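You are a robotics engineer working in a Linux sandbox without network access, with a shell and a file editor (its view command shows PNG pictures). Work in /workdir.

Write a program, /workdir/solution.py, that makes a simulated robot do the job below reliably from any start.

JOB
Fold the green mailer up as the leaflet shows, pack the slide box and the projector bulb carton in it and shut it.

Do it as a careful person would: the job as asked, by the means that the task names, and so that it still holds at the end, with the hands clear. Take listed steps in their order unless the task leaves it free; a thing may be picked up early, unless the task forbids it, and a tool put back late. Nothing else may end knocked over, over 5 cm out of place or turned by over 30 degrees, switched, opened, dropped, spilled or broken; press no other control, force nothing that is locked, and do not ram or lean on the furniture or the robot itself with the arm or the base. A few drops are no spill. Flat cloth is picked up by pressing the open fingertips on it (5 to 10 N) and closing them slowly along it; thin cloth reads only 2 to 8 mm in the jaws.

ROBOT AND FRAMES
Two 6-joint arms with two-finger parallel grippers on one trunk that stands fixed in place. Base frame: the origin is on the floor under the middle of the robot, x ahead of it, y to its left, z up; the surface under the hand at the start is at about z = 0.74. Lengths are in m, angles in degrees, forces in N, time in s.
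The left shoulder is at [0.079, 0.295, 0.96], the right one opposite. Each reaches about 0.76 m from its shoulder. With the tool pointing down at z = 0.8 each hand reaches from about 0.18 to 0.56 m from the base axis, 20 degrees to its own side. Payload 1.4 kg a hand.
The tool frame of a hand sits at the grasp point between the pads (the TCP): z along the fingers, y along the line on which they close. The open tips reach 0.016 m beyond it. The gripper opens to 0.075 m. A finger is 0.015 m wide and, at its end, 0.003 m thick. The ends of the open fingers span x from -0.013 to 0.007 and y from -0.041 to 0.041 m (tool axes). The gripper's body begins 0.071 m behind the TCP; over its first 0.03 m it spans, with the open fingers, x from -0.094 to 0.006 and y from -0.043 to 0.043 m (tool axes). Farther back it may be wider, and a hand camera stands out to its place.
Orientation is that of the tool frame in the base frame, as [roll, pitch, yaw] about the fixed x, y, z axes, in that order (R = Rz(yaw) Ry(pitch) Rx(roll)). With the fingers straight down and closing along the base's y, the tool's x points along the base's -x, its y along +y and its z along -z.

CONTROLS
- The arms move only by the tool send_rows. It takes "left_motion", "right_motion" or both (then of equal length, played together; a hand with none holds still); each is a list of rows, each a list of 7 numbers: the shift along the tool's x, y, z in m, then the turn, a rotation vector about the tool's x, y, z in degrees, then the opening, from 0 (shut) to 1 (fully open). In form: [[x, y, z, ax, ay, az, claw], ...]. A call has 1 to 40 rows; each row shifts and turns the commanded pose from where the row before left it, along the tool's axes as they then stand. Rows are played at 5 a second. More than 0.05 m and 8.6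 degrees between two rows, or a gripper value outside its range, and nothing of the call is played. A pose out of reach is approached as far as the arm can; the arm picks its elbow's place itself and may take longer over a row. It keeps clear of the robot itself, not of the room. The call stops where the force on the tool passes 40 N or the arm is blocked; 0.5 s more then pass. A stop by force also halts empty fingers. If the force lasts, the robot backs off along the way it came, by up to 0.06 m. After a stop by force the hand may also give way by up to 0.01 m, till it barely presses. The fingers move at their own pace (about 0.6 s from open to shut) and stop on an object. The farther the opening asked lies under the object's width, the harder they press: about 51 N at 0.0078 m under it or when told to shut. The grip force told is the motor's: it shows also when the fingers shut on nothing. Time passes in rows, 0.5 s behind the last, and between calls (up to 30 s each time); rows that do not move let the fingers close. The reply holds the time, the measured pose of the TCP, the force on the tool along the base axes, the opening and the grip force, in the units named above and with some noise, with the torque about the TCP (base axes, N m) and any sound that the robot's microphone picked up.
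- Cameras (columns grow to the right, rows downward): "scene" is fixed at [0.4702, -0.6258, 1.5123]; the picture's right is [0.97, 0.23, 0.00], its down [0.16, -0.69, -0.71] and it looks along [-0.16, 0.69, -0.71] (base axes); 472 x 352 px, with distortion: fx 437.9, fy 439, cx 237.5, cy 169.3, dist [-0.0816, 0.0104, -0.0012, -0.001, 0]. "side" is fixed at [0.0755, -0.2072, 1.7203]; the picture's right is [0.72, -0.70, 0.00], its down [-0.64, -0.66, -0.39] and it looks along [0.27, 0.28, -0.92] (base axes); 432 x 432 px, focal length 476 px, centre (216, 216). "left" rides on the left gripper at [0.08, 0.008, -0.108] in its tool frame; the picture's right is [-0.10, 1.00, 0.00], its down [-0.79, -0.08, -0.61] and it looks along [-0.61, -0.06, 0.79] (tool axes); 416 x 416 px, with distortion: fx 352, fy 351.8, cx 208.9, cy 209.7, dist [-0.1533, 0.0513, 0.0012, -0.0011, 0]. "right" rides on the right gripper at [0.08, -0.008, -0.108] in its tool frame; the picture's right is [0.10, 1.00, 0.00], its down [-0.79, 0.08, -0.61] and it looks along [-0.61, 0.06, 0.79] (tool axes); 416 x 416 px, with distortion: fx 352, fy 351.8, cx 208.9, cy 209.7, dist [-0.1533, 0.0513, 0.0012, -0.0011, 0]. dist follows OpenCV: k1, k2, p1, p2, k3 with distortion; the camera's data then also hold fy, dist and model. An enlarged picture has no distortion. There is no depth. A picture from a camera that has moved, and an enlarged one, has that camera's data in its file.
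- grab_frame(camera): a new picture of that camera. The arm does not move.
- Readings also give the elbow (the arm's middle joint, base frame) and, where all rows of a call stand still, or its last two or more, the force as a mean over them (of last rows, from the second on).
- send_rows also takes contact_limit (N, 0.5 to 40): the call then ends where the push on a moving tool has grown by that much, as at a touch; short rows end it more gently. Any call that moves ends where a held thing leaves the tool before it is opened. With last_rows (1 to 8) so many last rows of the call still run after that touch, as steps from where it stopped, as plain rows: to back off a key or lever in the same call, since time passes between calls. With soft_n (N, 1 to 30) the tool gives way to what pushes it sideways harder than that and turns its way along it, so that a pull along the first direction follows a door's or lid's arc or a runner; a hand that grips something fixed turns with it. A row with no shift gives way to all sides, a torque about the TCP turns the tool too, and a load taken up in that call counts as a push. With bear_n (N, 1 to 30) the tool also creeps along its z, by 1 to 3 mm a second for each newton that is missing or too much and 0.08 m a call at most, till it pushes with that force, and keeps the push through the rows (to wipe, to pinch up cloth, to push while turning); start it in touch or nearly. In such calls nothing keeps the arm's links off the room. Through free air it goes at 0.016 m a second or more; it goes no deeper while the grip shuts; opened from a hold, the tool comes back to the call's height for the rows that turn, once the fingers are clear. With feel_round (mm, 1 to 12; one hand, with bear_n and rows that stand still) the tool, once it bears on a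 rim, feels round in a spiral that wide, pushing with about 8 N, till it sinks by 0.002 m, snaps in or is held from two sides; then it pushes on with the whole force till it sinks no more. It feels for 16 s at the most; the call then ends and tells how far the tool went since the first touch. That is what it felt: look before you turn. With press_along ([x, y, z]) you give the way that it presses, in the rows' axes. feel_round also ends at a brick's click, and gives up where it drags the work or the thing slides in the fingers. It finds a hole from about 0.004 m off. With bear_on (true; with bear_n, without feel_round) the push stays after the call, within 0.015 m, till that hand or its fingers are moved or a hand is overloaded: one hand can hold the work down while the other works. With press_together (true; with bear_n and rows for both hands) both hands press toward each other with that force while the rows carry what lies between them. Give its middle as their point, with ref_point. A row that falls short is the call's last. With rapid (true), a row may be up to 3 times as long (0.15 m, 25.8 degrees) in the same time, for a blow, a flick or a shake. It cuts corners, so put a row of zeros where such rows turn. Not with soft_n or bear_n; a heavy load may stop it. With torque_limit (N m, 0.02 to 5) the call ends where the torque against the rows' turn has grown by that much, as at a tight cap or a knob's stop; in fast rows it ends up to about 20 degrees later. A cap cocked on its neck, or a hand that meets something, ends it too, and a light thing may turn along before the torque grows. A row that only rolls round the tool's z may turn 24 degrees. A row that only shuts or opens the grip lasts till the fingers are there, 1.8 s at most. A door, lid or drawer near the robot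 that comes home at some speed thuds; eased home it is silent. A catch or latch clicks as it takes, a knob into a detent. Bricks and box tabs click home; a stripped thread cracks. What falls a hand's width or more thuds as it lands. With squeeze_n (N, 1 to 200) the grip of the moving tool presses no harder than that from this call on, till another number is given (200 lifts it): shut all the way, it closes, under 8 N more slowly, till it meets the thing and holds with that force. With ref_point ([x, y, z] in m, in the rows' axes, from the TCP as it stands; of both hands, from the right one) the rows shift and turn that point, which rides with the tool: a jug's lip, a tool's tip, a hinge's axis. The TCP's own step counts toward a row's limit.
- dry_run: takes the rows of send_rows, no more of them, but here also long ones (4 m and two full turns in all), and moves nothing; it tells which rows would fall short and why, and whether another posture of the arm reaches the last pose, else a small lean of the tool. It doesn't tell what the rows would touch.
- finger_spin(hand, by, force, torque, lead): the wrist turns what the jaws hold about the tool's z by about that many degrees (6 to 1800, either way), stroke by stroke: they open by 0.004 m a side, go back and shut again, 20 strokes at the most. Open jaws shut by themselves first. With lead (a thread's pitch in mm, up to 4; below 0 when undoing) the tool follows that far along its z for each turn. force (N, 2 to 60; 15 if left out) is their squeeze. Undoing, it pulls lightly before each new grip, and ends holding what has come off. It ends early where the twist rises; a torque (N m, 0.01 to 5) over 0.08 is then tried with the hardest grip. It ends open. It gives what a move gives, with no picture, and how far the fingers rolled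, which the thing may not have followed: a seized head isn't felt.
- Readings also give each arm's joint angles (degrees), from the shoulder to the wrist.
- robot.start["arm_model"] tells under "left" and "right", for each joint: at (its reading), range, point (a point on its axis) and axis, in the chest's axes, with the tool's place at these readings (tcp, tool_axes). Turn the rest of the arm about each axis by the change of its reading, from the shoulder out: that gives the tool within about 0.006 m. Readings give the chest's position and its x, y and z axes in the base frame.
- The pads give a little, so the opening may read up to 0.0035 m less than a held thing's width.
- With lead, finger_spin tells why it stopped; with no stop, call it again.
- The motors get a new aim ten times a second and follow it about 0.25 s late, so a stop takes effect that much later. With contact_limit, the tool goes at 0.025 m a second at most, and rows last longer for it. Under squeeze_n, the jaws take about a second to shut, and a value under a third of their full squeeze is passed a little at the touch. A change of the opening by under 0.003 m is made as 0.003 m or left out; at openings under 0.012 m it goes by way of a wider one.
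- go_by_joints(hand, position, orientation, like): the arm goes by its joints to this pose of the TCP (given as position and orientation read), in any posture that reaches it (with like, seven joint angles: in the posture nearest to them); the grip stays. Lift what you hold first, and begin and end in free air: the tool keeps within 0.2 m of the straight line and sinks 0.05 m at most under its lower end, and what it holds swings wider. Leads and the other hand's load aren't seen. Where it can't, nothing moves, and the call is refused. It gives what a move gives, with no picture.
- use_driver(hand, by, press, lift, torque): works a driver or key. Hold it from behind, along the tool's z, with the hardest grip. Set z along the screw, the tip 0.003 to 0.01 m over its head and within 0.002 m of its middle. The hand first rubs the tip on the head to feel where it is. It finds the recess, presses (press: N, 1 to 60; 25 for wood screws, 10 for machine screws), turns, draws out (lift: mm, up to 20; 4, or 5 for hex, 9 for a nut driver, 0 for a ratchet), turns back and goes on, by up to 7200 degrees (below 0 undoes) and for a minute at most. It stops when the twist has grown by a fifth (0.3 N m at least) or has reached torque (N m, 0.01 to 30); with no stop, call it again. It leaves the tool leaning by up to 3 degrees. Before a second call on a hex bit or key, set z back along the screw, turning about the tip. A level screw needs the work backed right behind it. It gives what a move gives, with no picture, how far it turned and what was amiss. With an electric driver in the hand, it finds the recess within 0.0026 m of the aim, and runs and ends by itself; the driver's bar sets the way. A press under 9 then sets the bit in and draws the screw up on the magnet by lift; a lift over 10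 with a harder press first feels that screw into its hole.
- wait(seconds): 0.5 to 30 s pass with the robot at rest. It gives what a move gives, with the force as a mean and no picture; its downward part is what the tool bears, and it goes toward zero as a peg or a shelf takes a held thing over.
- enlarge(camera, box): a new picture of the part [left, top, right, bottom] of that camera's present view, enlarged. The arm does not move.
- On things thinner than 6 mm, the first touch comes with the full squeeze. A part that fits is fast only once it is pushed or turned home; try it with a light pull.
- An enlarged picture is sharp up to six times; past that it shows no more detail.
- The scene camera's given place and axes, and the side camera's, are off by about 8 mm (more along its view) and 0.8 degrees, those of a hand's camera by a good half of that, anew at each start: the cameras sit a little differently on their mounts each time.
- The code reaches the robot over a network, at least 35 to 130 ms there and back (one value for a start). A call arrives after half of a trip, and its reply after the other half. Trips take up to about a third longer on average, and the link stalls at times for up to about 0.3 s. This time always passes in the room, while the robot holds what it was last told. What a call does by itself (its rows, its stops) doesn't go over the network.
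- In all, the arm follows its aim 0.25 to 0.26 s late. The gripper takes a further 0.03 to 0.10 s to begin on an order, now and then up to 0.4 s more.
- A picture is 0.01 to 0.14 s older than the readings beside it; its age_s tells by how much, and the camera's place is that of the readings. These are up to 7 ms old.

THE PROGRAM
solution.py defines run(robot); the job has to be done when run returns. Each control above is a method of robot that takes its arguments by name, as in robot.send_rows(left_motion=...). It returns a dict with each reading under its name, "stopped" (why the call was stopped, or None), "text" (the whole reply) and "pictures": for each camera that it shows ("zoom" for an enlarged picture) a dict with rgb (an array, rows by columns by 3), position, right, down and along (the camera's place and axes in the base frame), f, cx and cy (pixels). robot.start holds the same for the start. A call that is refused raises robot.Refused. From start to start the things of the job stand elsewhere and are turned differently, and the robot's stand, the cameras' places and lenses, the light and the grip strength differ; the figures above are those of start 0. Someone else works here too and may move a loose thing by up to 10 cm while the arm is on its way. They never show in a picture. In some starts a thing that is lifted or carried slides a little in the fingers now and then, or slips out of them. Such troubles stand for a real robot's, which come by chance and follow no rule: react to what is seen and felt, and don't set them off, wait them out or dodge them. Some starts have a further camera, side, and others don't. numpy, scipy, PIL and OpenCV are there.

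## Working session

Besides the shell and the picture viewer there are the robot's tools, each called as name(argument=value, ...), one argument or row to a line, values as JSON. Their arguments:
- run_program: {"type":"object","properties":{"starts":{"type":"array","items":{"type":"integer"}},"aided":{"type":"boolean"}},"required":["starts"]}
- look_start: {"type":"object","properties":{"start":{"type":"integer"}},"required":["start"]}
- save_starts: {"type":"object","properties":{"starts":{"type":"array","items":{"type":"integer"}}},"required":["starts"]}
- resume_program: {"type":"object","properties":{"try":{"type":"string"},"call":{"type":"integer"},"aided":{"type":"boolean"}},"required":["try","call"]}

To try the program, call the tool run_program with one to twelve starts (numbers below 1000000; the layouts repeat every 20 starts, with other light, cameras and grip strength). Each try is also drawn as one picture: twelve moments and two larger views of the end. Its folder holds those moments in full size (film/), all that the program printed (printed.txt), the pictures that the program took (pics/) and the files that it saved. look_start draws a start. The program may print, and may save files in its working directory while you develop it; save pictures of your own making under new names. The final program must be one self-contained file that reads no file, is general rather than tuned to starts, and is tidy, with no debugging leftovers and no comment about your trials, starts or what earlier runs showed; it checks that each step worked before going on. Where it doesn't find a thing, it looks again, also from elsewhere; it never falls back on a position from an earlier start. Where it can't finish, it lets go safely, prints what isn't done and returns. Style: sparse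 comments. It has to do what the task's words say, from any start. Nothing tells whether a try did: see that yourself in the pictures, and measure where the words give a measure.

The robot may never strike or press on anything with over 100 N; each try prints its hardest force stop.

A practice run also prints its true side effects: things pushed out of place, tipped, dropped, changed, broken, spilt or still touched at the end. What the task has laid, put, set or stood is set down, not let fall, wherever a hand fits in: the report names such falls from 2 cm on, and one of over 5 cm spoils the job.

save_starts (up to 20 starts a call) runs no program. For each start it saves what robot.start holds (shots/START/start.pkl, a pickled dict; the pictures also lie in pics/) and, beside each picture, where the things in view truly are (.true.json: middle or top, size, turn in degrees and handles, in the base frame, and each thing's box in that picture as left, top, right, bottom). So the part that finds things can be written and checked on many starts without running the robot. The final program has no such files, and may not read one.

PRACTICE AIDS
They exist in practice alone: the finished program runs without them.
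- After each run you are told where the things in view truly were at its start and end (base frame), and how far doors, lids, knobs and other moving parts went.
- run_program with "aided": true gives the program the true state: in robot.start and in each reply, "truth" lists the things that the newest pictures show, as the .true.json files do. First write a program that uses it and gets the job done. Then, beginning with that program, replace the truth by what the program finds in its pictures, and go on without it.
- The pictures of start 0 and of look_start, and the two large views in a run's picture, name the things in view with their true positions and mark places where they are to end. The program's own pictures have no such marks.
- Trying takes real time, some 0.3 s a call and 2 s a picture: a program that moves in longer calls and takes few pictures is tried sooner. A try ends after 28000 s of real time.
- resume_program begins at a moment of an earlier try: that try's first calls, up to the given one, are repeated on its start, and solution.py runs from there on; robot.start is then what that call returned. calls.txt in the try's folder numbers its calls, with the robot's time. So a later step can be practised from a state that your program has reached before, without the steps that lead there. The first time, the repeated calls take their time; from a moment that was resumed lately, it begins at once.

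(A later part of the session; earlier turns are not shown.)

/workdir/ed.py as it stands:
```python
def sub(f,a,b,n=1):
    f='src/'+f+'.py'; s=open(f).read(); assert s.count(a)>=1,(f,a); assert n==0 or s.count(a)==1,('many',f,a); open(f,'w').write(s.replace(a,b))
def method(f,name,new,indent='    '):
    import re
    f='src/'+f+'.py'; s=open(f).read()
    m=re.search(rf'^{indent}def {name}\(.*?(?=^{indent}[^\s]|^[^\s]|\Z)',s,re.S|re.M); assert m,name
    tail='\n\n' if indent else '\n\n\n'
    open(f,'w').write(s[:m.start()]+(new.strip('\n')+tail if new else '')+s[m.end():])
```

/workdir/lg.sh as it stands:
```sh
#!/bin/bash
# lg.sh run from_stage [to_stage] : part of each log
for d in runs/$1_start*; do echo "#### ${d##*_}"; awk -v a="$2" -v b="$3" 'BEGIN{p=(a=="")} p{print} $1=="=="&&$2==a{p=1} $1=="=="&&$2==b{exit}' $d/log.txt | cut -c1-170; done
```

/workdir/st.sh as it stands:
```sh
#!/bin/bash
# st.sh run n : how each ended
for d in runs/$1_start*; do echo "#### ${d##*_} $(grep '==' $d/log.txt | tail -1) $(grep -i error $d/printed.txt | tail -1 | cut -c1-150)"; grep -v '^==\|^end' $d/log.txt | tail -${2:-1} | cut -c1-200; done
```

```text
start 8: the program ran to its end; ended at 332 s after 250 calls; force stops 0; side effects: ml box back is still touched; ml box lid is still touched; ml box left dust is still touched; ml box right roll is still touched; ml box right inner is still touched; picture: runs/120_start8/film.png
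truly, at the start (base frame, m): green mailer middle [0.279, -0.001, 0.741], turned -83.0 degrees; slide box middle [0.383, 0.339, 0.749], turned -109.0 degrees; green mailer inside top [0.283, 0.0, 0.743], turned -83.0 degrees; projector bulb carton middle [0.42, -0.165, 0.749], turned -68.0 degrees; main plug middle [0.39, -0.38, 0.772], turned -90.0 degrees; green mailer left back ear middle [0.349, 0.111, 0.741], turned to 0.0 degrees (shut 90.0, open 0.0); cartridge fuse middle [0.319, -0.38, 0.761], turned -90.0 degrees; green mailer left inner wall middle [0.256, 0.185, 0.741], turned to -0.0 degrees (shut 90.0, open 0.0); green mailer left wall top middle [0.261, 0.15, 0.741], turned to -0.0 degrees (shut 90.0, open 0.0); cartridge fuse middle [0.271, -0.38, 0.761], turned -90.0 degrees; fuse parts board middle [0.3, -0.38, 0.752], turned -90.0 degrees; green mailer left lid wing middle [0.432, 0.115, 0.741], turned to 0.0 degrees (shut 90.0, open 0.0); green mailer left outer wall middle [0.265, 0.114, 0.741], turned to -0.0 degrees (shut 90.0, open 0.0); fuse panel middle [0.375, -0.63, 0.763], turned -90.0 degrees; green mailer back wall middle [0.363, 0.01, 0.741], turned to -0.0 degrees (shut 90.0, open 0.0); knurled panel nut middle [0.21, -0.351, 0.755], turned -90.0 degrees
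truly, at the end (base frame, m): green mailer middle [0.248, 0.004, 0.741], turned -65.0 degrees; slide box middle [0.469, 0.304, 0.749], turned -179.0 degrees; green mailer inside top [0.252, 0.006, 0.743], turned -65.0 degrees; projector bulb carton middle [0.454, -0.268, 0.749], turned 0.0 degrees; green mailer right inner wall middle [0.327, -0.165, 0.741], turned to 0.6 degrees (shut 90.0, open 0.0); green mailer right wall top middle [0.312, -0.134, 0.741], turned to -0.5 degrees (shut 90.0, open 0.0); green mailer left back ear middle [0.231, 0.11, 0.763], turned to -5.1 degrees (shut 90.0, open 0.0); green mailer right outer wall middle [0.297, -0.101, 0.741], turned to -0.0 degrees (shut 90.0, open 0.0); green mailer left outer wall middle [0.199, 0.109, 0.742], turned to 0.1 degrees (shut 90.0, open 0.0); green mailer left lid wing middle [0.184, 0.079, 0.825], turned to -12.5 degrees (shut 90.0, open 0.0); green mailer back wall middle [0.272, 0.016, 0.763], turned to 138.8 degrees (shut 90.0, open 0.0); green mailer right back ear middle [0.318, -0.076, 0.763], turned to -5.1 degrees (shut 90.0, open 0.0); green mailer left wall top middle [0.184, 0.142, 0.742], turned to 0.0 degrees (shut 90.0, open 0.0); green mailer lid middle [0.22, -0.009, 0.822], turned to -6.9 degrees (shut 90.0, open 0.0); green mailer right lid wing middle [0.261, -0.096, 0.821], turned to 0.0 degrees (shut 90.0, open 0.0); green mailer right front ear middle [0.216, -0.124, 0.742], turned to 1.3 degrees (shut 90.0, open 0.0)
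truly, parts that move: green mailer left back ear turns from 90 (shut) to 0 (open) degrees: 0 at the start, -5.1 to 10.6 on the way, -5.1 at the end; green mailer left inner wall turns from 90 (shut) to 0 (open) degrees: -0 at the start, -0.3 to 0.4 on the way, 0.4 at the end; green mailer left wall top turns from 90 (shut) to 0 (open) degrees: -0 at the start, -0.5 to 0.6 on the way, 0 at the end; green mailer left lid wing turns from 90 (shut) to 0 (open) degrees: 0 at the start, -12.5 to 3.1 on the way, -12.5 at the end; green mailer left outer wall turns from 90 (shut) to 0 (open) degrees: -0 at the start, -2.2 to 1.6 on the way, 0.1 at the end; green mailer back wall turns from 90 (shut) to 0 (open) degrees: -0 at the start, -0 to 138.8 on the way, 138.8 at the end; green mailer right inner wall turns from 90 (shut) to 0 (open) degrees: -0 at the start, -0.1 to 4.1 on the way, 0.6 at the end; green mailer right wall top turns from 90 (shut) to 0 (open) degrees: -0 at the start, -0.8 to 4.9 on the way, -0.5 at the end

start 9: the program ran to its end; ended at 224 s after 163 calls; force stops 0; side effects: none; picture: runs/120_start9/film.png
truly, at the start (base frame, m): green mailer middle [0.37, 0.002, 0.741], turned -107.0 degrees; slide box middle [0.516, 0.308, 0.749], turned -102.0 degrees; green mailer inside top [0.374, 0.001, 0.743], turned -107.0 degrees; projector bulb carton middle [0.555, -0.176, 0.749], turned -148.0 degrees; knurled panel nut middle [0.31, -0.409, 0.755], turned -90.0 degrees; cartridge fuse middle [0.371, -0.38, 0.761], turned -90.0 degrees; cartridge fuse middle [0.419, -0.38, 0.761], turned -90.0 degrees; panel cover middle [0.308, -0.63, 0.751], turned -90.0 degrees; knurled panel nut middle [0.31, -0.351, 0.755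], turned -90.0 degrees; fuse parts board middle [0.4, -0.38, 0.752], turned -90.0 degrees; main plug middle [0.49, -0.38, 0.772], turned -90.0 degrees; fuse panel middle [0.475, -0.63, 0.763], turned -90.0 degrees; worn impeller middle [0.32, 0.66, 0.753], turned -90.0 degrees; fuse panel leaflet middle [0.689, -0.63, 0.873], turned -90.0 degrees; scrap tray middle [0.5, 0.615, 0.754], turned -90.0 degrees; green mailer right inner wall middle [0.314, -0.176, 0.741], turned to -0.0 degrees (shut 90.0, open 0.0)
truly, at the end (base frame, m): green mailer middle [0.299, -0.003, 0.766], turned -95.0 degrees; slide box middle [0.476, 0.301, 0.749], turned -178.0 degrees; green mailer inside top [0.303, -0.003, 0.766], turned -95.0 degrees; projector bulb carton middle [0.464, -0.273, 0.749], turned -180.0 degrees; green mailer left outer wall middle [0.308, 0.113, 0.766], turned to 0.0 degrees (shut 90.0, open 0.0); green mailer left back ear middle [0.383, 0.093, 0.742], turned to -0.5 degrees (shut 90.0, open 0.0); green mailer left wall top middle [0.311, 0.148, 0.766], turned to 0.3 degrees (shut 90.0, open 0.0); green mailer right inner wall middle [0.283, -0.189, 0.767], turned to -0.1 degrees (shut 90.0, open 0.0); green mailer left inner wall middle [0.314, 0.183, 0.766], turned to -0.1 degrees (shut 90.0, open 0.0); green mailer right wall top middle [0.286, -0.154, 0.766], turned to 0.5 degrees (shut 90.0, open 0.0); green mailer left front ear middle [0.235, 0.105, 0.806], turned to 1.3 degrees (shut 90.0, open 0.0); green mailer left lid wing middle [0.466, 0.079, 0.742], turned to -0.2 degrees (shut 90.0, open 0.0); green mailer right outer wall middle [0.289, -0.119, 0.766], turned to 0.0 degrees (shut 90.0, open 0.0); green mailer back wall middle [0.376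, -0.009, 0.742], turned to 28.1 degrees (shut 90.0, open 0.0); green mailer right front ear middle [0.218, -0.099, 0.806], turned to 0.1 degrees (shut 90.0, open 0.0); green mailer right back ear middle [0.366, -0.111, 0.742], turned to 0.1 degrees (shut 90.0, open 0.0)
truly, parts that move: green mailer right inner wall turns from 90 (shut) to 0 (open) degrees: -0 at the start, -0.1 to -0 on the way, -0.1 at the end; green mailer right wall top turns from 90 (shut) to 0 (open) degrees: -0 at the start, -0 to 0.6 on the way, 0.5 at the end; green mailer left inner wall turns from 90 (shut) to 0 (open) degrees: -0 at the start, -0.1 to -0 on the way, -0.1 at the end; green mailer back wall turns from 90 (shut) to 0 (open) degrees: -0 at the start, -0 to 68.8 on the way, 28.1 at the end; green mailer left back ear turns from 90 (shut) to 0 (open) degrees: 0 at the start, -2.8 to 7.1 on the way, -0.5 at the end; green mailer left outer wall turns from 90 (shut) to 0 (open) degrees: -0 at the start, -0.1 to 2.9 on the way, 0 at the end; green mailer right back ear turns from 90 (shut) to 0 (open) degrees: 0 at the start, 0 to 0.1 on the way, 0.1 at the end; green mailer front wall turns from 90 (shut) to 0 (open) degrees: 0 at the start, 0 to 0.1 on the way, 0.1 at the end

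start 10: the program ran to its end; ended at 273 s after 196 calls; force stops 0; side effects: ml box right side is still touched; ml box right inner is still touched; picture: runs/120_start10/film.png
truly, at the start (base frame, m): green mailer middle [0.383, -0.015, 0.741], turned -104.0 degrees; slide box middle [0.535, 0.141, 0.749], turned -19.0 degrees; green mailer inside top [0.387, -0.016, 0.743], turned -104.0 degrees; projector bulb carton middle [0.511, -0.297, 0.749], turned 53.0 degrees; steel wing nut middle [0.444, 0.646, 0.917], turned -90.0 degrees; knurled panel nut middle [0.36, -0.559, 0.755], turned -90.0 degrees; worn impeller middle [0.37, 0.51, 0.753], turned -90.0 degrees; knurled panel nut middle [0.36, -0.501, 0.755], turned -90.0 degrees; cartridge fuse middle [0.421, -0.53, 0.761], turned -90.0 degrees; pump strainer middle [0.475, 0.7, 0.904], turned -90.0 degrees; pump housing middle [0.484, 0.692, 0.869], turned -90.0 degrees; cartridge fuse middle [0.469, -0.53, 0.761], turned -90.0 degrees; fuse parts board middle [0.45, -0.53, 0.752], turned -90.0 degrees; pump gasket middle [0.475, 0.7, 0.841], turned -90.0 degrees; pump motor middle [0.475, 0.7, 0.828], turned -90.0 degrees; scrap tray middle [0.55, 0.465, 0.754], turned -90.0 degrees
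truly, at the end (base frame, m): green mailer middle [0.25, -0.008, 0.742], turned -65.0 degrees; slide box middle [0.463, 0.302, 0.749], turned 0.0 degrees; green mailer inside top [0.254, -0.006, 0.743], turned -65.0 degrees; projector bulb carton middle [0.511, -0.297, 0.749], turned 53.0 degrees; green mailer right wall top middle [0.315, -0.145, 0.741], turned to -0.1 degrees (shut 90.0, open 0.0); green mailer right inner wall middle [0.329, -0.177, 0.741], turned to 0.2 degrees (shut 90.0, open 0.0); green mailer left back ear middle [0.258, 0.109, 0.772], turned to -5.8 degrees (shut 90.0, open 0.0); green mailer right outer wall middle [0.299, -0.113, 0.741], turned to -0.0 degrees (shut 90.0, open 0.0); green mailer left lid wing middle [0.266, 0.106, 0.856], turned to -1.2 degrees (shut 90.0, open 0.0); green mailer right front ear middle [0.219, -0.136, 0.742], turned to 1.3 degrees (shut 90.0, open 0.0); green mailer right back ear middle [0.345, -0.077, 0.772], turned to -5.7 degrees (shut 90.0, open 0.0); green mailer left outer wall middle [0.201, 0.097, 0.742], turned to 0.0 degrees (shut 90.0, open 0.0); green mailer left wall top middle [0.186, 0.13, 0.742], turned to -0.1 degrees (shut 90.0, open 0.0); green mailer left inner wall middle [0.171, 0.161, 0.741], turned to -0.3 degrees (shut 90.0, open 0.0); green mailer back wall middle [0.3, 0.015, 0.774], turned to 84.6 degrees (shut 90.0, open 0.0); green mailer lid middle [0.307, 0.019, 0.856], turned to -0.1 degrees (shut 90.0, open 0.0)
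truly, parts that move: green mailer right inner wall turns from 90 (shut) to 0 (open) degrees: -0 at the start, -0.1 to 1.3 on the way, 0.2 at the end; green mailer right wall top turns from 90 (shut) to 0 (open) degrees: -0 at the start, -0.8 to 2.6 on the way, -0.1 at the end; green mailer back wall turns from 90 (shut) to 0 (open) degrees: -0 at the start, -0 to 144.1 on the way, 84.6 at the end; green mailer right back ear turns from 90 (shut) to 0 (open) degrees: 0 at the start, -17.5 to 0.8 on the way, -5.7 at the end; green mailer front wall turns from 90 (shut) to 0 (open) degrees: 0 at the start, 0 to 0.1 on the way, 0 at the end; green mailer right outer wall turns from 90 (shut) to 0 (open) degrees: -0 at the start, -0.1 to 3.1 on the way, -0 at the end; green mailer left back ear turns from 90 (shut) to 0 (open) degrees: 0 at the start, -17.5 to 12.4 on the way, -5.8 at the end; green mailer left outer wall turns from 90 (shut) to 0 (open) degrees: -0 at the start, -1.7 to 4.1 on the way, 0 at the end

start 17: the program ran to its end; ended at 99 s after 84 calls; force stops 0; side effects: none; picture: runs/120_start17/film.png
truly, at the start (base frame, m): green mailer middle [0.283, 0.124, 0.741], turned -66.0 degrees; slide box middle [0.388, 0.392, 0.749], turned -74.0 degrees; green mailer inside top [0.286, 0.125, 0.743], turned -66.0 degrees; projector bulb carton middle [0.385, -0.162, 0.749], turned 47.0 degrees; green mailer right front ear middle [0.25, -0.004, 0.741], turned to -0.0 degrees (shut 90.0, open 0.0); green mailer right outer wall middle [0.331, 0.018, 0.741], turned to -0.0 degrees (shut 90.0, open 0.0); green mailer right wall top middle [0.345, -0.015, 0.741], turned to -0.0 degrees (shut 90.0, open 0.0); green mailer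 left back ear middle [0.316, 0.251, 0.741], turned to 0.0 degrees (shut 90.0, open 0.0); green mailer left lid wing middle [0.395, 0.279, 0.741], turned to 0.0 degrees (shut 90.0, open 0.0); green mailer right inner wall middle [0.36, -0.047, 0.741], turned to -0.0 degrees (shut 90.0, open 0.0); green mailer front wall middle [0.207, 0.089, 0.741], turned to 0.0 degrees (shut 90.0, open 0.0); green mailer left inner wall middle [0.206, 0.294, 0.741], turned to -0.0 degrees (shut 90.0, open 0.0); green mailer left wall top middle [0.22, 0.262, 0.741], turned to -0.0 degrees (shut 90.0, open 0.0); green mailer right back ear middle [0.4, 0.064, 0.741], turned to 0.0 degrees (shut 90.0, open 0.0); green mailer left outer wall middle [0.235, 0.229, 0.741], turned to -0.0 degrees (shut 90.0, open 0.0); green mailer back wall middle [0.36, 0.158, 0.741], turned to -0.0 degrees (shut 90.0, open 0.0)
truly, at the end (base frame, m): green mailer middle [0.283, 0.124, 0.741], turned -66.0 degrees; slide box middle [0.388, 0.392, 0.749], turned -74.0 degrees; green mailer inside top [0.286, 0.125, 0.743], turned -66.0 degrees; projector bulb carton middle [0.464, -0.272, 0.749], turned 0.0 degrees; main plug middle [0.39, -0.38, 0.772], turned -90.0 degrees; cartridge fuse middle [0.319, -0.38, 0.761], turned -90.0 degrees; fuse parts board middle [0.3, -0.38, 0.752], turned -90.0 degrees; cartridge fuse middle [0.271, -0.38, 0.761], turned -90.0 degrees; green mailer right inner wall middle [0.36, -0.047, 0.741], turned to -0.0 degrees (shut 90.0, open 0.0); green mailer left inner wall middle [0.206, 0.294, 0.741], turned to -0.0 degrees (shut 90.0, open 0.0); knurled panel nut middle [0.21, -0.351, 0.755], turned -90.0 degrees; green mailer left wall top middle [0.22, 0.262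, 0.741], turned to -0.0 degrees (shut 90.0, open 0.0); green mailer left back ear middle [0.316, 0.251, 0.741], turned to 0.0 degrees (shut 90.0, open 0.0); green mailer left lid wing middle [0.395, 0.279, 0.741], turned to 0.0 degrees (shut 90.0, open 0.0); knurled panel nut middle [0.21, -0.409, 0.755], turned -90.0 degrees; green mailer right wall top middle [0.345, -0.015, 0.741], turned to -0.0 degrees (shut 90.0, open 0.0)
truly, parts that move: green mailer right front ear turns from 90 (shut) to 0 (open) degrees: -0 at the start, -0 to -0 on the way, -0 at the end; green mailer right outer wall turns from 90 (shut) to 0 (open) degrees: -0 at the start, -0 to -0 on the way, -0 at the end; green mailer right wall top turns from 90 (shut) to 0 (open) degrees: -0 at the start, -0 to -0 on the way, -0 at the end; green mailer left back ear turns from 90 (shut) to 0 (open) degrees: 0 at the start, 0 to 0 on the way, 0 at the end; green mailer left lid wing turns from 90 (shut) to 0 (open) degrees: 0 at the start, 0 to 0 on the way, 0 at the end; green mailer right inner wall turns from 90 (shut) to 0 (open) degrees: -0 at the start, -0 to -0 on the way, -0 at the end; green mailer front wall turns from 90 (shut) to 0 (open) degrees: 0 at the start, 0 to 0 on the way, 0 at the end; green mailer left inner wall turns from 90 (shut) to 0 (open) degrees: -0 at the start, -0 to -0 on the way, -0 at the end

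start 18: the program ran to its end; ended at 830 s after 585 calls; force stops 0; side effects: none; picture: runs/120_start18/film.png
truly, at the start (base frame, m): green mailer middle [0.336, -0.103, 0.741], turned -91.0 degrees; slide box middle [0.49, 0.253, 0.749], turned -8.0 degrees; green mailer inside top [0.34, -0.103, 0.743], turned -91.0 degrees; projector bulb carton middle [0.543, -0.367, 0.749], turned -74.0 degrees; pump strainer middle [0.375, 0.65, 0.904], turned -90.0 degrees; pump housing middle [0.384, 0.642, 0.869], turned -90.0 degrees; pump gasket middle [0.375, 0.65, 0.841], turned -90.0 degrees; scrap tray middle [0.45, 0.415, 0.754], turned -90.0 degrees; worn impeller middle [0.27, 0.46, 0.753], turned -90.0 degrees; pump motor middle [0.375, 0.65, 0.828], turned -90.0 degrees; knurled panel nut middle [0.26, -0.551, 0.755], turned -90.0 degrees; knurled panel nut middle [0.26, -0.609, 0.755], turned -90.0 degrees; cartridge fuse middle [0.321, -0.58, 0.761], turned -90.0 degrees; cartridge fuse middle [0.369, -0.58, 0.761], turned -90.0 degrees; fuse parts board middle [0.35, -0.58, 0.752], turned -90.0 degrees; main plug middle [0.44, -0.58, 0.772], turned -90.0 degrees
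truly, at the end (base frame, m): green mailer middle [0.308, 0.008, 0.741], turned -84.0 degrees; green mailer lid middle [0.309, 0.008, 0.804], turned to 91.5 degrees (shut 90.0, open 0.0); green mailer left wall top middle [0.3, 0.088, 0.806], turned to 91.7 degrees (shut 90.0, open 0.0); green mailer tuck flap middle [0.26, 0.003, 0.773], turned to 88.1 degrees (shut 90.0, open 0.0); green mailer front wall middle [0.257, 0.003, 0.774], turned to 89.2 degrees (shut 90.0, open 0.0); green mailer right wall top middle [0.317, -0.072, 0.807], turned to 88.2 degrees (shut 90.0, open 0.0); green mailer left lid wing middle [0.303, 0.077, 0.781], turned to 97.5 degrees (shut 90.0, open 0.0); green mailer right lid wing middle [0.317, -0.06, 0.781], turned to 96.9 degrees (shut 90.0, open 0.0); green mailer left inner wall middle [0.3, 0.084, 0.775], turned to 87.6 degrees (shut 90.0, open 0.0); green mailer back wall middle [0.359, 0.013, 0.774], turned to 91.2 degrees (shut 90.0, open 0.0); green mailer left outer wall middle [0.3, 0.091, 0.774], turned to 89.6 degrees (shut 90.0, open 0.0); green mailer right inner wall middle [0.316, -0.068, 0.775], turned to 91.2 degrees (shut 90.0, open 0.0); green mailer right front ear middle [0.288, -0.075, 0.773], turned to 89.5 degrees (shut 90.0, open 0.0); green mailer right outer wall middle [0.317, -0.075, 0.774], turned to 89.6 degrees (shut 90.0, open 0.0); knurled panel nut middle [0.26, -0.551, 0.755], turned -90.0 degrees; cartridge fuse middle [0.321, -0.58, 0.761], turned -90.0 degrees
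truly, parts that move: green mailer right inner wall turns from 90 (shut) to 0 (open) degrees: -0 at the start, -0 to 109.2 on the way, 91.2 at the end; green mailer right wall top turns from 90 (shut) to 0 (open) degrees: -0 at the start, -0.8 to 97.3 on the way, 88.2 at the end; green mailer right outer wall turns from 90 (shut) to 0 (open) degrees: -0 at the start, -0.1 to 90.6 on the way, 89.6 at the end; green mailer right front ear turns from 90 (shut) to 0 (open) degrees: -0 at the start, -20.3 to 172 on the way, 89.5 at the end; green mailer back wall turns from 90 (shut) to 0 (open) degrees: -0 at the start, -0 to 145.7 on the way, 91.2 at the end; green mailer left back ear turns from 90 (shut) to 0 (open) degrees: 0 at the start, -21.6 to 172 on the way, 89.5 at the end; green mailer lid turns from 90 (shut) to 0 (open) degrees: -0 at the start, -10.2 to 91.5 on the way, 91.5 at the end; green mailer left outer wall turns from 90 (shut) to 0 (open) degrees: -0 at the start, -2.2 to 90.6 on the way, 89.6 at the end

start 19: the program ran to its end; ended at 177 s after 136 calls; force stops 1, the hardest at 40 N; side effects: none; picture: runs/120_start19/film.png
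truly, at the start (base frame, m): green mailer middle [0.247, -0.025, 0.741], turned -65.0 degrees; slide box middle [0.377, 0.215, 0.749], turned -173.0 degrees; green mailer inside top [0.251, -0.024, 0.743], turned -65.0 degrees; projector bulb carton middle [0.482, -0.277, 0.749], turned -90.0 degrees; cartridge fuse middle [0.319, -0.53, 0.761], turned -90.0 degrees; main plug middle [0.39, -0.53, 0.772], turned -90.0 degrees; cartridge fuse middle [0.271, -0.53, 0.761], turned -90.0 degrees; fuse parts board middle [0.3, -0.53, 0.752], turned -90.0 degrees; green mailer left back ear middle [0.279, 0.103, 0.741], turned to 0.0 degrees (shut 90.0, open 0.0); green mailer left lid wing middle [0.358, 0.131, 0.741], turned to 0.0 degrees (shut 90.0, open 0.0); knurled panel nut middle [0.21, -0.559, 0.755], turned -90.0 degrees; knurled panel nut middle [0.21, -0.501, 0.755], turned -90.0 degrees; green mailer back wall middle [0.324, 0.01, 0.741], turned to -0.0 degrees (shut 90.0, open 0.0); green mailer lid middle [0.398, 0.045, 0.741], turned to -0.0 degrees (shut 90.0, open 0.0); green mailer left outer wall middle [0.199, 0.08, 0.741], turned to -0.0 degrees (shut 90.0, open 0.0); green mailer left wall top middle [0.184, 0.113, 0.741], turned to -0.0 degrees (shut 90.0, open 0.0)
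truly, at the end (base frame, m): green mailer middle [0.267, 0.003, 0.742], turned -93.0 degrees; slide box middle [0.471, 0.295, 0.749], turned -180.0 degrees; green mailer inside top [0.271, 0.003, 0.743], turned -93.0 degrees; projector bulb carton middle [0.453, -0.274, 0.749], turned 0.0 degrees; green mailer left back ear middle [0.353, 0.102, 0.749], turned to 1.8 degrees (shut 90.0, open 0.0); green mailer left outer wall middle [0.272, 0.119, 0.742], turned to -0.0 degrees (shut 90.0, open 0.0); green mailer left wall top middle [0.274, 0.155, 0.742], turned to 0.8 degrees (shut 90.0, open 0.0); green mailer left inner wall middle [0.275, 0.19, 0.742], turned to 0.1 degrees (shut 90.0, open 0.0); green mailer left lid wing middle [0.434, 0.092, 0.767], turned to 0.1 degrees (shut 90.0, open 0.0); green mailer back wall middle [0.35, 0.0, 0.749], turned to 12.8 degrees (shut 90.0, open 0.0); green mailer right inner wall middle [0.258, -0.183, 0.742], turned to -0.0 degrees (shut 90.0, open 0.0); green mailer right wall top middle [0.259, -0.148, 0.742], turned to 0.6 degrees (shut 90.0, open 0.0); green mailer right outer wall middle [0.261, -0.112, 0.742], turned to -0.0 degrees (shut 90.0, open 0.0); green mailer left front ear middle [0.189, 0.11, 0.742], turned to 1.3 degrees (shut 90.0, open 0.0); green mailer lid middle [0.43, -0.004, 0.767], turned to -0.3 degrees (shut 90.0, open 0.0); green mailer right back ear middle [0.343, -0.103, 0.748], turned to 0.1 degrees (shut 90.0, open 0.0)
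truly, parts that move: green mailer left back ear turns from 90 (shut) to 0 (open) degrees: 0 at the start, -0.1 to 3.5 on the way, 1.8 at the end; green mailer left lid wing turns from 90 (shut) to 0 (open) degrees: 0 at the start, 0 to 0.1 on the way, 0.1 at the end; green mailer back wall turns from 90 (shut) to 0 (open) degrees: -0 at the start, -0 to 12.8 on the way, 12.8 at the end; green mailer lid turns from 90 (shut) to 0 (open) degrees: -0 at the start, -0.3 to -0 on the way, -0.3 at the end; green mailer left outer wall turns from 90 (shut) to 0 (open) degrees: -0 at the start, -0 to -0 on the way, -0 at the end; green mailer left wall top turns from 90 (shut) to 0 (open) degrees: -0 at the start, -0 to 0.8 on the way, 0.8 at the end; green mailer right inner wall turns from 90 (shut) to 0 (open) degrees: -0 at the start, -0 to -0 on the way, -0 at the end; green mailer right wall top turns from 90 (shut) to 0 (open) degrees: -0 at the start, -0 to 0.7 on the way, 0.6 at the end
```

```bash
cd /workdir; for s in 0 7 9 6 19; do echo "### $s"; sed -n '/== square/,$p' runs/120_start$s/log.txt | cut -c1-190; done; for s in 2 17; do echo "### $s"; tail -12 runs/120_start$s/log.txt | cut -c1-190; done
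```

```text
### 0
== square 123 t=146
pry1 l [77 107 2] e [2 -2 0] g69.9
pry2 l [66 107 28] e [0 -1 -4] g57.4
 @133 pry_back [278 -2] -0   ba=14
pry1 l [76 107 2] e [3 -3 1] g68.4
pry2 l [65 107 27] e [2 -2 -4] g55.9
 @142 pry_back [275 -2] -0   ba=23 Lbaea=3
== pry_back 143 t=186
STOP right hand out of reach, approached as far as the arm can: row 4 (row 4: the arm would meet the robot's body; short by 0.018 m and 4.0 degrees)
TROUBLE a move ended early: right hand out of reach, approached as far as the arm can: row 4 (row 4: the arm would meet the robot's body; short by 0.018 m and 4.0 degrees)
end l [106 141 54] e [1 0 2] g60.4
end r [-27 -62 4] e [0 0 0] g49.8
### 7
== square 120 t=146
pry1 l [77 107 2] e [4 -3 -0] g67.1
pry2 l [68 107 26] e [1 -5 -5] g57.2
 @130 pry_back [265 -1] -1   ba=13 Lbaea=5
pry1 l [76 107 2] e [4 -3 -0] g69.7
pry2 l [67 107 25] e [4 -5 -4] g56.4
 @139 pry_back [263 -1] -2   ba=20
== pry_back 140 t=186
STOP right hand out of reach, approached as far as the arm can: row 3 (row 3: the arm would meet the robot's body; short by 0.013 m and 3.0 degrees)
TROUBLE a move ended early: right hand out of reach, approached as far as the arm can: row 3 (row 3: the arm would meet the robot's body; short by 0.013 m and 3.0 degrees)
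end l [106 141 54] e [0 1 -0] g61.2
end r [-24 -60 5] e [0 0 0] g50.3
### 9
== square 124 t=149
pry1 l [77 107 2] e [3 -3 -1] g65.9
pry2 l [66 107 28] e [-4 -7 -11] g44.8
 @134 pry_back [301 -1] -1 E[0 -2 1]  ba=11
pry1 l [76 107 2] e [3 -3 -1] g69.4
pry2 l [64 107 28] e [-0 -7 -6] g57.0
 @143 pry_back [296 -1] -2 E[-5 -1 -0]  ba=1/24
pry1 l [77 107 2] e [5 -3 -1] g67.2
pry2 l [66 107 28] e [2 -8 -7] g52.1
 @152 pry_back [288 -5] -4 E[-7 -2 0]  ba=2/30 Rou=10/0
pry1 l [77 107 2] e [3 -4 -1] g67.8
pry2 l [66 107 28] e [1 -9 -7] g53.2
 @161 pry_back [283 -4] -5 E[-6 -2 1]  ba=2/28 Rou=9/0
TROUBLE the back wall does not come up
end l [69 107 58] e [0 2 -1] g58.3
end r [35 -193 100] e [1 0 1] g0.0
### 6
== square 138 t=159
pry1 l [77 107 2] e [4 -3 -0] g70.3
pry2 l [68 107 26] e [-5 -6 -9] g44.8
 @148 pry_back [273 3] -1   ba=0 Lbaea=5
pry1 l [77 107 2] e [4 -4 -0] g70.3
pry2 l [68 107 26] e [-7 -6 -9] g44.1
 @157 pry_back [275 2] -1   ba=0 tu=-2? Lbaea=11
pry1 l [77 107 2] e [4 -3 -0] g70.7
pry2 l [67 107 26] e [-5 -6 -9] g46.7
 @166 pry_back [277 2] -1   ba=0
pry1 l [77 107 2] e [5 -3 -1] g69.3
pry2 l [67 107 27] e [-6 -4 -9] g45.4
 @175 pry_back [277 2] -2 E[-2 1 -1]  ba=0
TROUBLE the back wall does not come up
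end l [65 107 57] e [1 -0 0] g48.8
end r [1 -201 100] e [1 1 1] g0.0
### 19
== square 129 t=162
pry1 l [77 107 2] e [3 -3 -1] g70.6
STOP stopped in row 9 (left hand): the force on the tool passed its limit at 40 N (the readings are from after the stop); the commanded pose is now the measured one
TROUBLE a move ended early: stopped in row 9 (left hand): the force on the tool passed its limit at 40 N (the readings are from after the stop); the commanded pose is now the measured one
end l [72 106 27] e [0 0 0] g55.4
end r [0 -200 100] e [-1 0 -0] g0.0
### 2
picked l [202 185 9] e [-1 1 -3] g53.6
put l [210 220 9] e [-5 2 -3] g53.6
 @84 item slide 0.97 [466 300 740] [-2 1 1 0]
 @87 item bulb  0.95 [546 -139 740] [-2 -3 1 -0]
picked r [127 -217 9] e [-1 0 -4] g38.8
put r [-6 -310 9] e [-5 1 -4] g38.8
 @96 item bulb  0.80 [453 -270 740] [-2 -2 1 0]
 @98 square [351 20] 21   
STOP stopped in row 4 (right hand): the force on the tool passed its limit at 40 N (the readings are from after the stop); the commanded pose is now the measured one
TROUBLE a move ended early: stopped in row 4 (right hand): the force on the tool passed its limit at 40 N (the readings are from after the stop); the commanded pose is now the measured one
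end l [-18 129 3] e [0 0 0] g0.0
end r [-123 -121 2] e [0 0 0] g0.0
### 17
survey [12, 11] 27 chi 0.46 0.76 [-9 3 0] [-0 0 1 2 0 -1] [-0 0 -1 2 0 -2]
== survey 62 t=80
 @67 item slide 0.98 [378 391 740] [-0 0 1 -0]
 @71 item bulb  1.00 [374 -162 740] [-1 2 1 -1]
 @73 item bulb  0.85 [374 -163 740] [-2 2 1 0]
picked r [-25 -302 9] e [-2 -0 -3] g39.0
put r [4 -435 9] e [-4 -0 -4] g39.0
 @82 item bulb  0.98 [453 -272 740] [-3 1 1 -1]
TROUBLE there is no place for the slide box
end l [120 266 215] e [-0 0 -0] g75.0
end r [4 -435 79] e [-2 -1 -3] g45.0
```

```bash
cd /workdir && for s in 1 8 10; do echo "### $s"; sed -n '/== square/,$p' runs/120_start$s/log.txt | grep -v '^pry1\|^==\|^end'| cut -c1-150; done; echo; grep -h slid runs/120_start*/log.txt | grep -v item | paste - - | cut -c1-90 | head -50
```

```text
### 1
pry2 l [66 107 28] e [4 1 -2] g57.2
 @117 pry_back [305 5] -1   ba=15
raised l [-2 64 58] e [14 5 5] g60.0
 @132 raise_back [302 11] 1   ba=53 Lbaea=4?
 @139 over_back [305 12] 0   
in l [90 64 36] e [-2 -1 -1] g0.0
half l [40 64 51] e [3 9 -16] g0.0
 @144 fold [294 12] 5   fr=8? ba=74/77 Lfrea=6? Rou=9/3
fold 156 l [7 64 27] e [24 9 -24] g0.0
  rescan
 @152 fold [273 14] 10 E[-3 -0 0] s0.4 ba=90/79 tu=-4? Rwi=8? Rou=5/-0
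 @157 fold [270 14] 13   fr=1? ba=56 tu=1? Rwi=-0?
half l [40 64 51] e [-2 5 -6] g0.0
 @161 fold [269 15] 13   ba=114 Lfrea=2? Lin=-4?
fold 166 l [3 64 18] e [14 4 12] g0.0
 @165 fold [269 15] 14   ba=143 li=-3 tu=-3? Lbaea=-11 Rbaea=-9
 @170 fold [270 14] 13 E[1 -2 0]  ba=86 li=1
slid 1 [-1 -1] [-1 1]
 @185 slide [390 6] 4   ba=83/70 Lbaea=-0/-9 Lin=1
slid 2 [4 -2] [-2 -0]
 @199 slide [402 -1] -0   li=14? tu=7? Lwi=-7/1
pry2 l [-76 66 19] e [2 -1 -5] g46.0
 @209 pry_front [401 -1] -0 E[-2 1 0]  fr=9 li=-0? tu=2?
STOP stopped in row 7 (left hand): the force on the tool passed its limit at 40 N (the readings are from after the stop); the commanded pose is now th
TROUBLE a move ended early: stopped in row 7 (left hand): the force on the tool passed its limit at 40 N (the readings are from after the stop); the c
### 8
pry2 l [66 107 28] e [-2 -6 -10] g44.6
 @150 pry_back [291 2] 0   ba=8
pry2 l [65 107 28] e [4 -6 -5] g57.4
 @158 pry_back [288 2] -0   ba=19
raised l [-2 64 58] e [12 4 5] g59.8
 @173 raise_back [283 9] 3   ba=51
slid 2 [6 -3] [-0 0]
 @187 slide [323 -1] 1   ba=49? tu=4?
slid 1 [-2 3] [-1 -3]
 @198 slide [316 0] 0   
 @205 over_back [317 0] 0   
in l [92 64 33] e [-1 -1 -2] g0.0
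half l [40 64 51] e [-3 7 -14] g0.0
 @211 fold [310 -3] 3 E[6 -3 -2] s0.4 fr=10? ba=58 tu=7? Lbaea=2/6 Lou=13/-0 Rwi=-3? Rou=1 Rto=1/5 Rin=4
fold 156 l [7 64 27] e [21 14 -25] g0.0
 @216 fold [295 1] 7   fr=6? ba=74/77 tu=2? Lfrea=6? Lbaea=4 Lwi=4 Rwi=0? Rto=-4/1 Rin=-0
 @222 fold [290 2] 10   fr=2? ba=54 Lfrea=2?
half l [40 64 51] e [1 7 -14] g0.0
 @227 fold [275 1] 15   fr=8? ba=71/68 li=-9/-0 tu=6? Rwi=-2? Rou=11/2 Rto=-3/4
fold 166 l [3 64 18] e [30 7 -18] g0.0
  rescan
 @236 fold [262 2] 19  s0.5 fr=5? ba=79 tu=1? Rto=-5/1
 @242 fold [247 0] 24   fr=-1? ba=53 Lfrea=-1? Rwi=1?
half l [40 64 51] e [-6 5 -4] g0.0
 @247 fold [247 -1] 25 E[0 -2 -0]  ba=116 Rou=-1
STOP left hand out of reach, approached as far as the arm can: row 6 (row 6: the arm would meet the robot's body; short by 0.005 m and 1.0 degrees)
TROUBLE a move ended early: left hand out of reach, approached as far as the arm can: row 6 (row 6: the arm would meet the robot's body; short by 0.00
### 10
pry2 l [66 107 28] e [2 -4 -4] g57.5
 @108 pry_back [296 4] -2   ba=15
raised l [-2 64 58] e [12 5 5] g59.6
 @123 raise_back [292 11] 2   ba=52 Lbaea=3?
slid 2 [8 -4] [-1 2]
 @138 slide [320 -1] 1   ba=49?
 @145 over_back [321 -1] 1 E[2 -1 0]  
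in l [92 64 34] e [2 0 -3] g0.0
half l [40 64 51] e [3 3 -15] g0.0
 @151 fold [309 -5] 5   fr=7? ba=78 Rto=-2/3
fold 156 l [7 64 27] e [32 5 -23] g0.0
 @156 fold [296 -3] 10   fr=0? ba=83 li=13/-0 Rwi=7? Rto=-2
 @162 fold [293 -2] 11   ba=55 Rwi=-1?
half l [40 64 51] e [16 2 -15] g0.0
 @167 fold [292 -3] 11   fr=4? ba=92 tu=9? Lfrea=5? Lou=9/-1 Rto=-3/2
fold 166 l [3 64 18] e [38 1 -18] g0.0
 @172 fold [280 -1] 15   fr=-1? ba=84 li=12/0 tu=-1? Lwi=-9/2 Rbaea=7/-0 Rwi=10? Rto=-3
 @178 fold [274 -1] 18 E[2 -1 -0]  ba=56 Lfrea=1? Lwi=-9/2 Rwi=-1?
half l [40 64 51] e [2 7 -11] g0.0
 @183 fold [261 -7] 22 E[0 -2 0]  fr=5? ba=86 Lou=8/-0 Rou=10/3 Rto=-4/2
fold 172 l [1 64 13] e [13 7 10] g0.0
 @187 fold [254 -10] 25   fr=-3? ba=142 li=-10 Lbaea=-8 Lwi=-12 Lin=-4? Rbaea=-8 Rou=1 Rto=-2
 @193 fold [255 -9] 25 E[2 -1 0]  fr=-0? ba=85 li=-1 Lfrea=-2? Lwi=-1 Lin=-0?
STOP left hand out of reach, approached as far as the arm can: row 3 (row 3: the arm would meet the robot's body; short by 0.025 m and 5.0 degrees)
TROUBLE a move ended early: left hand out of reach, approached as far as the arm can: row 3 (row 3: the arm would meet the robot's body; short by 0.02

slid 2 [1 -1] [-4 1]	 @109 slide [287 -12] 1   
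slid 2 [-1 1] [-2 2]	 @122 slide [283 -1] 0   
slid 1 [-3 2] [-3 1]	 @106 slide [308 5] -1   
slid 1 [-1 -1] [-1 1]	 @185 slide [390 6] 4   ba=83/70 Lbaea=-0/-9 Lin=1
slid 2 [4 -2] [-2 -0]	 @199 slide [402 -1] -0   li=14? tu=7? Lwi=-7/1
slid 1 [-1 2] [-3 -2]	 @97 slide [300 4] -2   
slid 2 [8 -4] [-1 2]	 @138 slide [320 -1] 1   ba=49?
TROUBLE there is no place for the slide box	slid 1 [-2 -1] [-3 2]
 @97 slide [307 14] -1   	slid 1 [-1 -0] [-4 -1]
 @109 slide [305 -1] -0   	slid 2 [17 -2] [0 0]
 @193 slide [340 -32] 4   ba=77/64 Lbaea=-9 Lin=0 Rbaea=-11/-8	slid 2 [-5 -1] [1 2]
 @207 slide [413 7] -0   ba=70? li=15? tu=5?	slid 1 [-2 2] [-3 -1]
 @219 slide [400 -0] -0   ba=67? li=19?	slid 2 [-1 -2] [-1 -4]
 @128 slide [270 6] -2   	slid 2 [-0 1] [-2 -3]
 @108 slide [306 5] -3   	slid 1 [-3 -0] [2 1]
 @120 slide [304 1] -1 E[-1 -2 1]  	slid 1 [1 -2] [-1 1]
 @198 slide [352 -30] -1   ba=66 tu=2? Lfrea=0? Lbaea=-6 Lin=-1	slid 1 [-3 -0] [0 0]
 @209 slide [412 4] 0   ba=71?	slid 2 [-1 4] [-0 -1]
 @222 slide [398 -1] -0   	slid 1 [-4 0] [-3 -2]
 @111 slide [265 71] -15   	slid 2 [-1 3] [-4 1]
 @125 slide [269 -11] 1   	slid 1 [-1 -2] [0 -1]
 @137 slide [271 2] -0   tu=-4?	slid 2 [1 5] [1 1]
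 @107 slide [269 8] -5   	slid 1 [-2 1] [3 0]
 @119 slide [270 -1] -1   	slid 2 [3 -1] [-1 -0]
 @140 slide [291 4] 1   	slid 2 [6 -3] [-0 0]
 @187 slide [323 -1] 1   ba=49? tu=4?	slid 1 [-2 3] [-1 -3]
 @198 slide [316 0] 0   	slid 2 [0 4] [-1 -3]
 @109 slide [306 -0] -3   	slid 2 [-2 2] [4 1]
 @123 slide [303 1] -1   	
```

```bash
cd /workdir && sed -n '/== square/,$p' runs/120_start4/log.txt | grep -v '^pry1\|^in \|^ear\|slid '| cut -c1-170
```

```text
== square 121 t=147
pry2 l [66 107 28] e [3 -1 -2] g57.2
 @130 pry_back [301 -0] -1 E[-1 -2 0]  ba=14
== pry_back 131 t=168
raised l [-2 64 58] e [13 6 5] g59.4
 @145 raise_back [297 6] 1   ba=53
== raise_back 146 t=206
 @153 over_back [299 7] 1   
half l [40 64 51] e [4 7 -15] g0.0
 @158 fold [284 5] 6 E[0 -2 -0]  fr=6? ba=70 Lfrea=5? Lbaea=3
fold 156 l [7 64 27] e [21 10 -25] g0.0
  rescan
 @166 fold [264 8] 13   fr=0? ba=79 tu=3?
 @171 fold [259 8] 16 E[2 -2 0]  ba=57
half l [40 64 51] e [-5 4 -5] g0.0
 @175 fold [258 7] 16 E[0 -3 0]  ba=116 tu=-1?
fold 166 l [3 64 18] e [13 5 13] g0.0
 @179 fold [257 7] 16   ba=143 li=-6 Lbaea=-12 Lin=-4? Rbaea=-10
 @184 fold [258 7] 16 E[2 -2 1]  ba=86 li=-1
== over_back 187 t=272
 @198 slide [352 -30] -1   ba=66 tu=2? Lfrea=0? Lbaea=-6 Lin=-1
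 @209 slide [412 4] 0   ba=71?
 @222 slide [398 -1] -0   
== shift 224 t=313
pry2 l [-76 66 19] e [2 -2 -4] g43.6
 @231 pry_front [395 -2] -0   fr=9 Lwi=-3?
pry2 l [-75 66 19] e [-4 1 1] g60.5
 @238 pry_front [394 -2] -0   fr=18
== pry_front 239 t=348
~2 half l [-38 -70 51] e [0 3 -2] g0.0
 @248 fold [396 -1] -0   fr=107 Lto=3?
fold 156 l [-6 -70 26] e [-10 1 8] g0.0
 @253 fold [398 -2] -0 E[2 0 0]  fr=139/142 Lfrea=-1/-9 Rfrea=1/-9
 @259 fold [396 -4] -0   fr=87
== fold_front 261 t=383
 @271 ears [397 -2] -0   fr=81
 @280 ear [396 -1] -0   ba=63 Lbaea=97
 @289 ear [397 -1] -0   fr=71 Lfrea=99 Lwi=0?
== left_ears 290 t=431
 @300 ears [396 -3] -0   
 @308 ear [396 -3] -0   ba=64 Rbaea=96
 @317 ear [396 -3] -0   fr=72 Rfrea=98
== right_ears 318 t=483
pinched l [-66 48 42] e [1 -0 1] g2.9
 @326 pinch_front [397 -2] -1   fr=88
~4  @334 prop_back [396 -0] -1   ba=86 Lin=-2?
== upright 335 t=508
 @343 raise_flap [396 2] -1   Rou=5 Rto=6 Rin=5
 @348 raise_flap [395 2] -1   Lfrea=105/97 Rou=90 Rto=73 Rin=11
== raised 349 t=522
 @357 sweep_in [397 3] -1 E[0 2 1]  Lfrea=105/97 Rto=86 Rin=11
== rolled 361 t=537
 @369 clamp [397 4] -0   Lfrea=105/97 Rfrea=98/89 Rbaea=98/90 Rto=81 Rin=95/99
 @375 latch [398 4] -0   Rfrea=98/89 Rbaea=98/89 Rto=89/81
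 @382 latch [399 4] -0   Rfrea=98/90 Rbaea=98/90 Rto=90 Rin=86
== seat_right 383 t=559
pinched r [-53 -48 44] e [-1 -1 -1] g2.9
 @390 pinch_front [399 6] 1   Rfrea=98/89 Rbaea=98/90
 @398 raise_flap [398 3] 0 E[-0 2 1]  Lou=6 Lin=5 Rfrea=98/89 Rbaea=98/90
 @403 raise_flap [399 2] -0   Lou=91 Lto=71/68 Lin=10/13 Rfrea=98/89 Rbaea=98/90
== raised_left 404 t=582
 @413 sweep_in [399 0] -0   tu=-1? Lto=87 Rfrea=98/89 Rbaea=98?
== rolled_left 417 t=598
 @425 clamp [399 -3] 0   ba=87 Lfrea=99/90 Lbaea=94/90 Lin=95/98 Rfrea=98/89
 @430 latch [401 -5] 1   Lfrea=99/90 Rfrea=98/89 Rbaea=98/89
 @437 latch [402 -4] 1   Lfrea=99/90 Lto=92 Lin=88 Rfrea=98/89 Rbaea=98/89
== seat_left 438 t=620
 @441 item slide 1.00 [467 302 740] [1 -4 1 1]
picked l [69 305 8] e [-0 -0 -2] g53.6
put l [6 0 13] e [-3 -1 -2] g53.6
 @453 stow [403 -5] 0   Lfrea=99/89 Rfrea=98/89 Rbaea=98/89
 @455 item slide 1.00 [405 -7 743] [-1 0 0 -0]
 @458 item bulb  0.98 [450 -271 740] [-1 -1 1 1]
picked r [45 -267 8] e [-2 -1 -1] g38.9
put r [6 -0 32] e [-2 -1 -2] g38.9
 @470 stow [403 -5] 0   Lfrea=99/89 Rfrea=98/89 Rbaea=98/89 Rto=83/90
 @471 item bulb  0.93 [405 -5 762] [2 -1 0 -0]
== pack 472 t=675
pinched r [-52 -48 44] e [-1 -1 -0] g2.9
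 @479 pinch_front [404 -3] 1   Lfrea=99/90 Lbaea=94? Lou=88? Rfrea=98/90 Rbaea=98/89
 @485 carry [375 -1] -0   Lfrea=99/90 Rfrea=98/90 Rbaea=98/89
== place 488 t=691
 @494 pinch_lid [376 -3] -0   Lfrea=99? Lin=93? Rfrea=98/90 Rbaea=98/89 Rto=82/90
over l [7 5 161] e [2 3 -3] g0.0
 @501 overfold [377 -4] 0   tu=58 Rfrea=98/90 Rbaea=98/89 Rto=82/90 Rin=82/89
== tuck 502 t=717
~2 ~5 ~2 ~3 over l [44 33 105] e [-3 -1 -2] g0.0
 @509 overfold [377 -4] -1   Lwi=97 Rfrea=98/90 Rbaea=98/89 Rto=77/90 Rin=81/89
== wing1 512 t=736
pinched l [-52 48 44] e [-2 0 -0] g2.9
 @518 pinch_front [379 -4] -1 E[2 -1 1]  Lfrea=99/89 Lbaea=94/90 Lin=92/89 Rfrea=98/89 Rbaea=98? Rto=73? Rin=80/89
~1 ~2 ~1 over r [44 -33 105] e [24 -22 9] g0.0
 @526 overfold [368 -2] -3 E[1 -2 0]  Lfrea=99/90 Rfrea=98/90 Rwi=32 Rto=70/90 Rin=79/89
 @532 carry [360 1] 0 E[-0 -2 0]  Lfrea=99/90 Rfrea=98/90 Rto=70/90 Rin=79/89
== wing2 535 t=770
 @542 shut [360 2] 1   li=5 tu=110 Lfrea=99? Rfrea=98/90 Rto=69/90 Rin=79/89
lid (15, 108) l [17 8 147] e [-2 -1 -2] g31.7
lid (30, 112) l [0 8 128] e [2 -2 5] g36.0
lid (45, 114) l [-10 8 106] e [4 -2 13] g43.6
lid (52, 114) l [-12 8 97] e [3 -1 12] g47.5
lid (59, 114) l [-15 8 88] e [0 -2 7] g49.0
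lid (67, 114) l [-17 8 78] e [-3 -1 -3] g49.0
 @550 shut [362 3] -0   li=39/73 Lfrea=99/90 Lbaea=94? Rfrea=99/89 Rwi=36? Rto=69/95 Rin=79/84
== shut 551 t=791
  rescan
 @558 shut2 [342 6] 1 E[-0 -2 1] s0.5 li=58/78 tu=91/99 Lfrea=99/90 Lbaea=94/90 Rfrea=98? Rwi=25/-19 Rto=69/95
lid l [-50 8 66] e [7 3 1] g74.9
 @563 shut2 [322 12] 4 E[-2 1 0]  li=49/88 tu=108/91 Lfrea=99/89 Lbaea=94? Rwi=22/-26 Rto=69/95
== shut2 564 t=803
```

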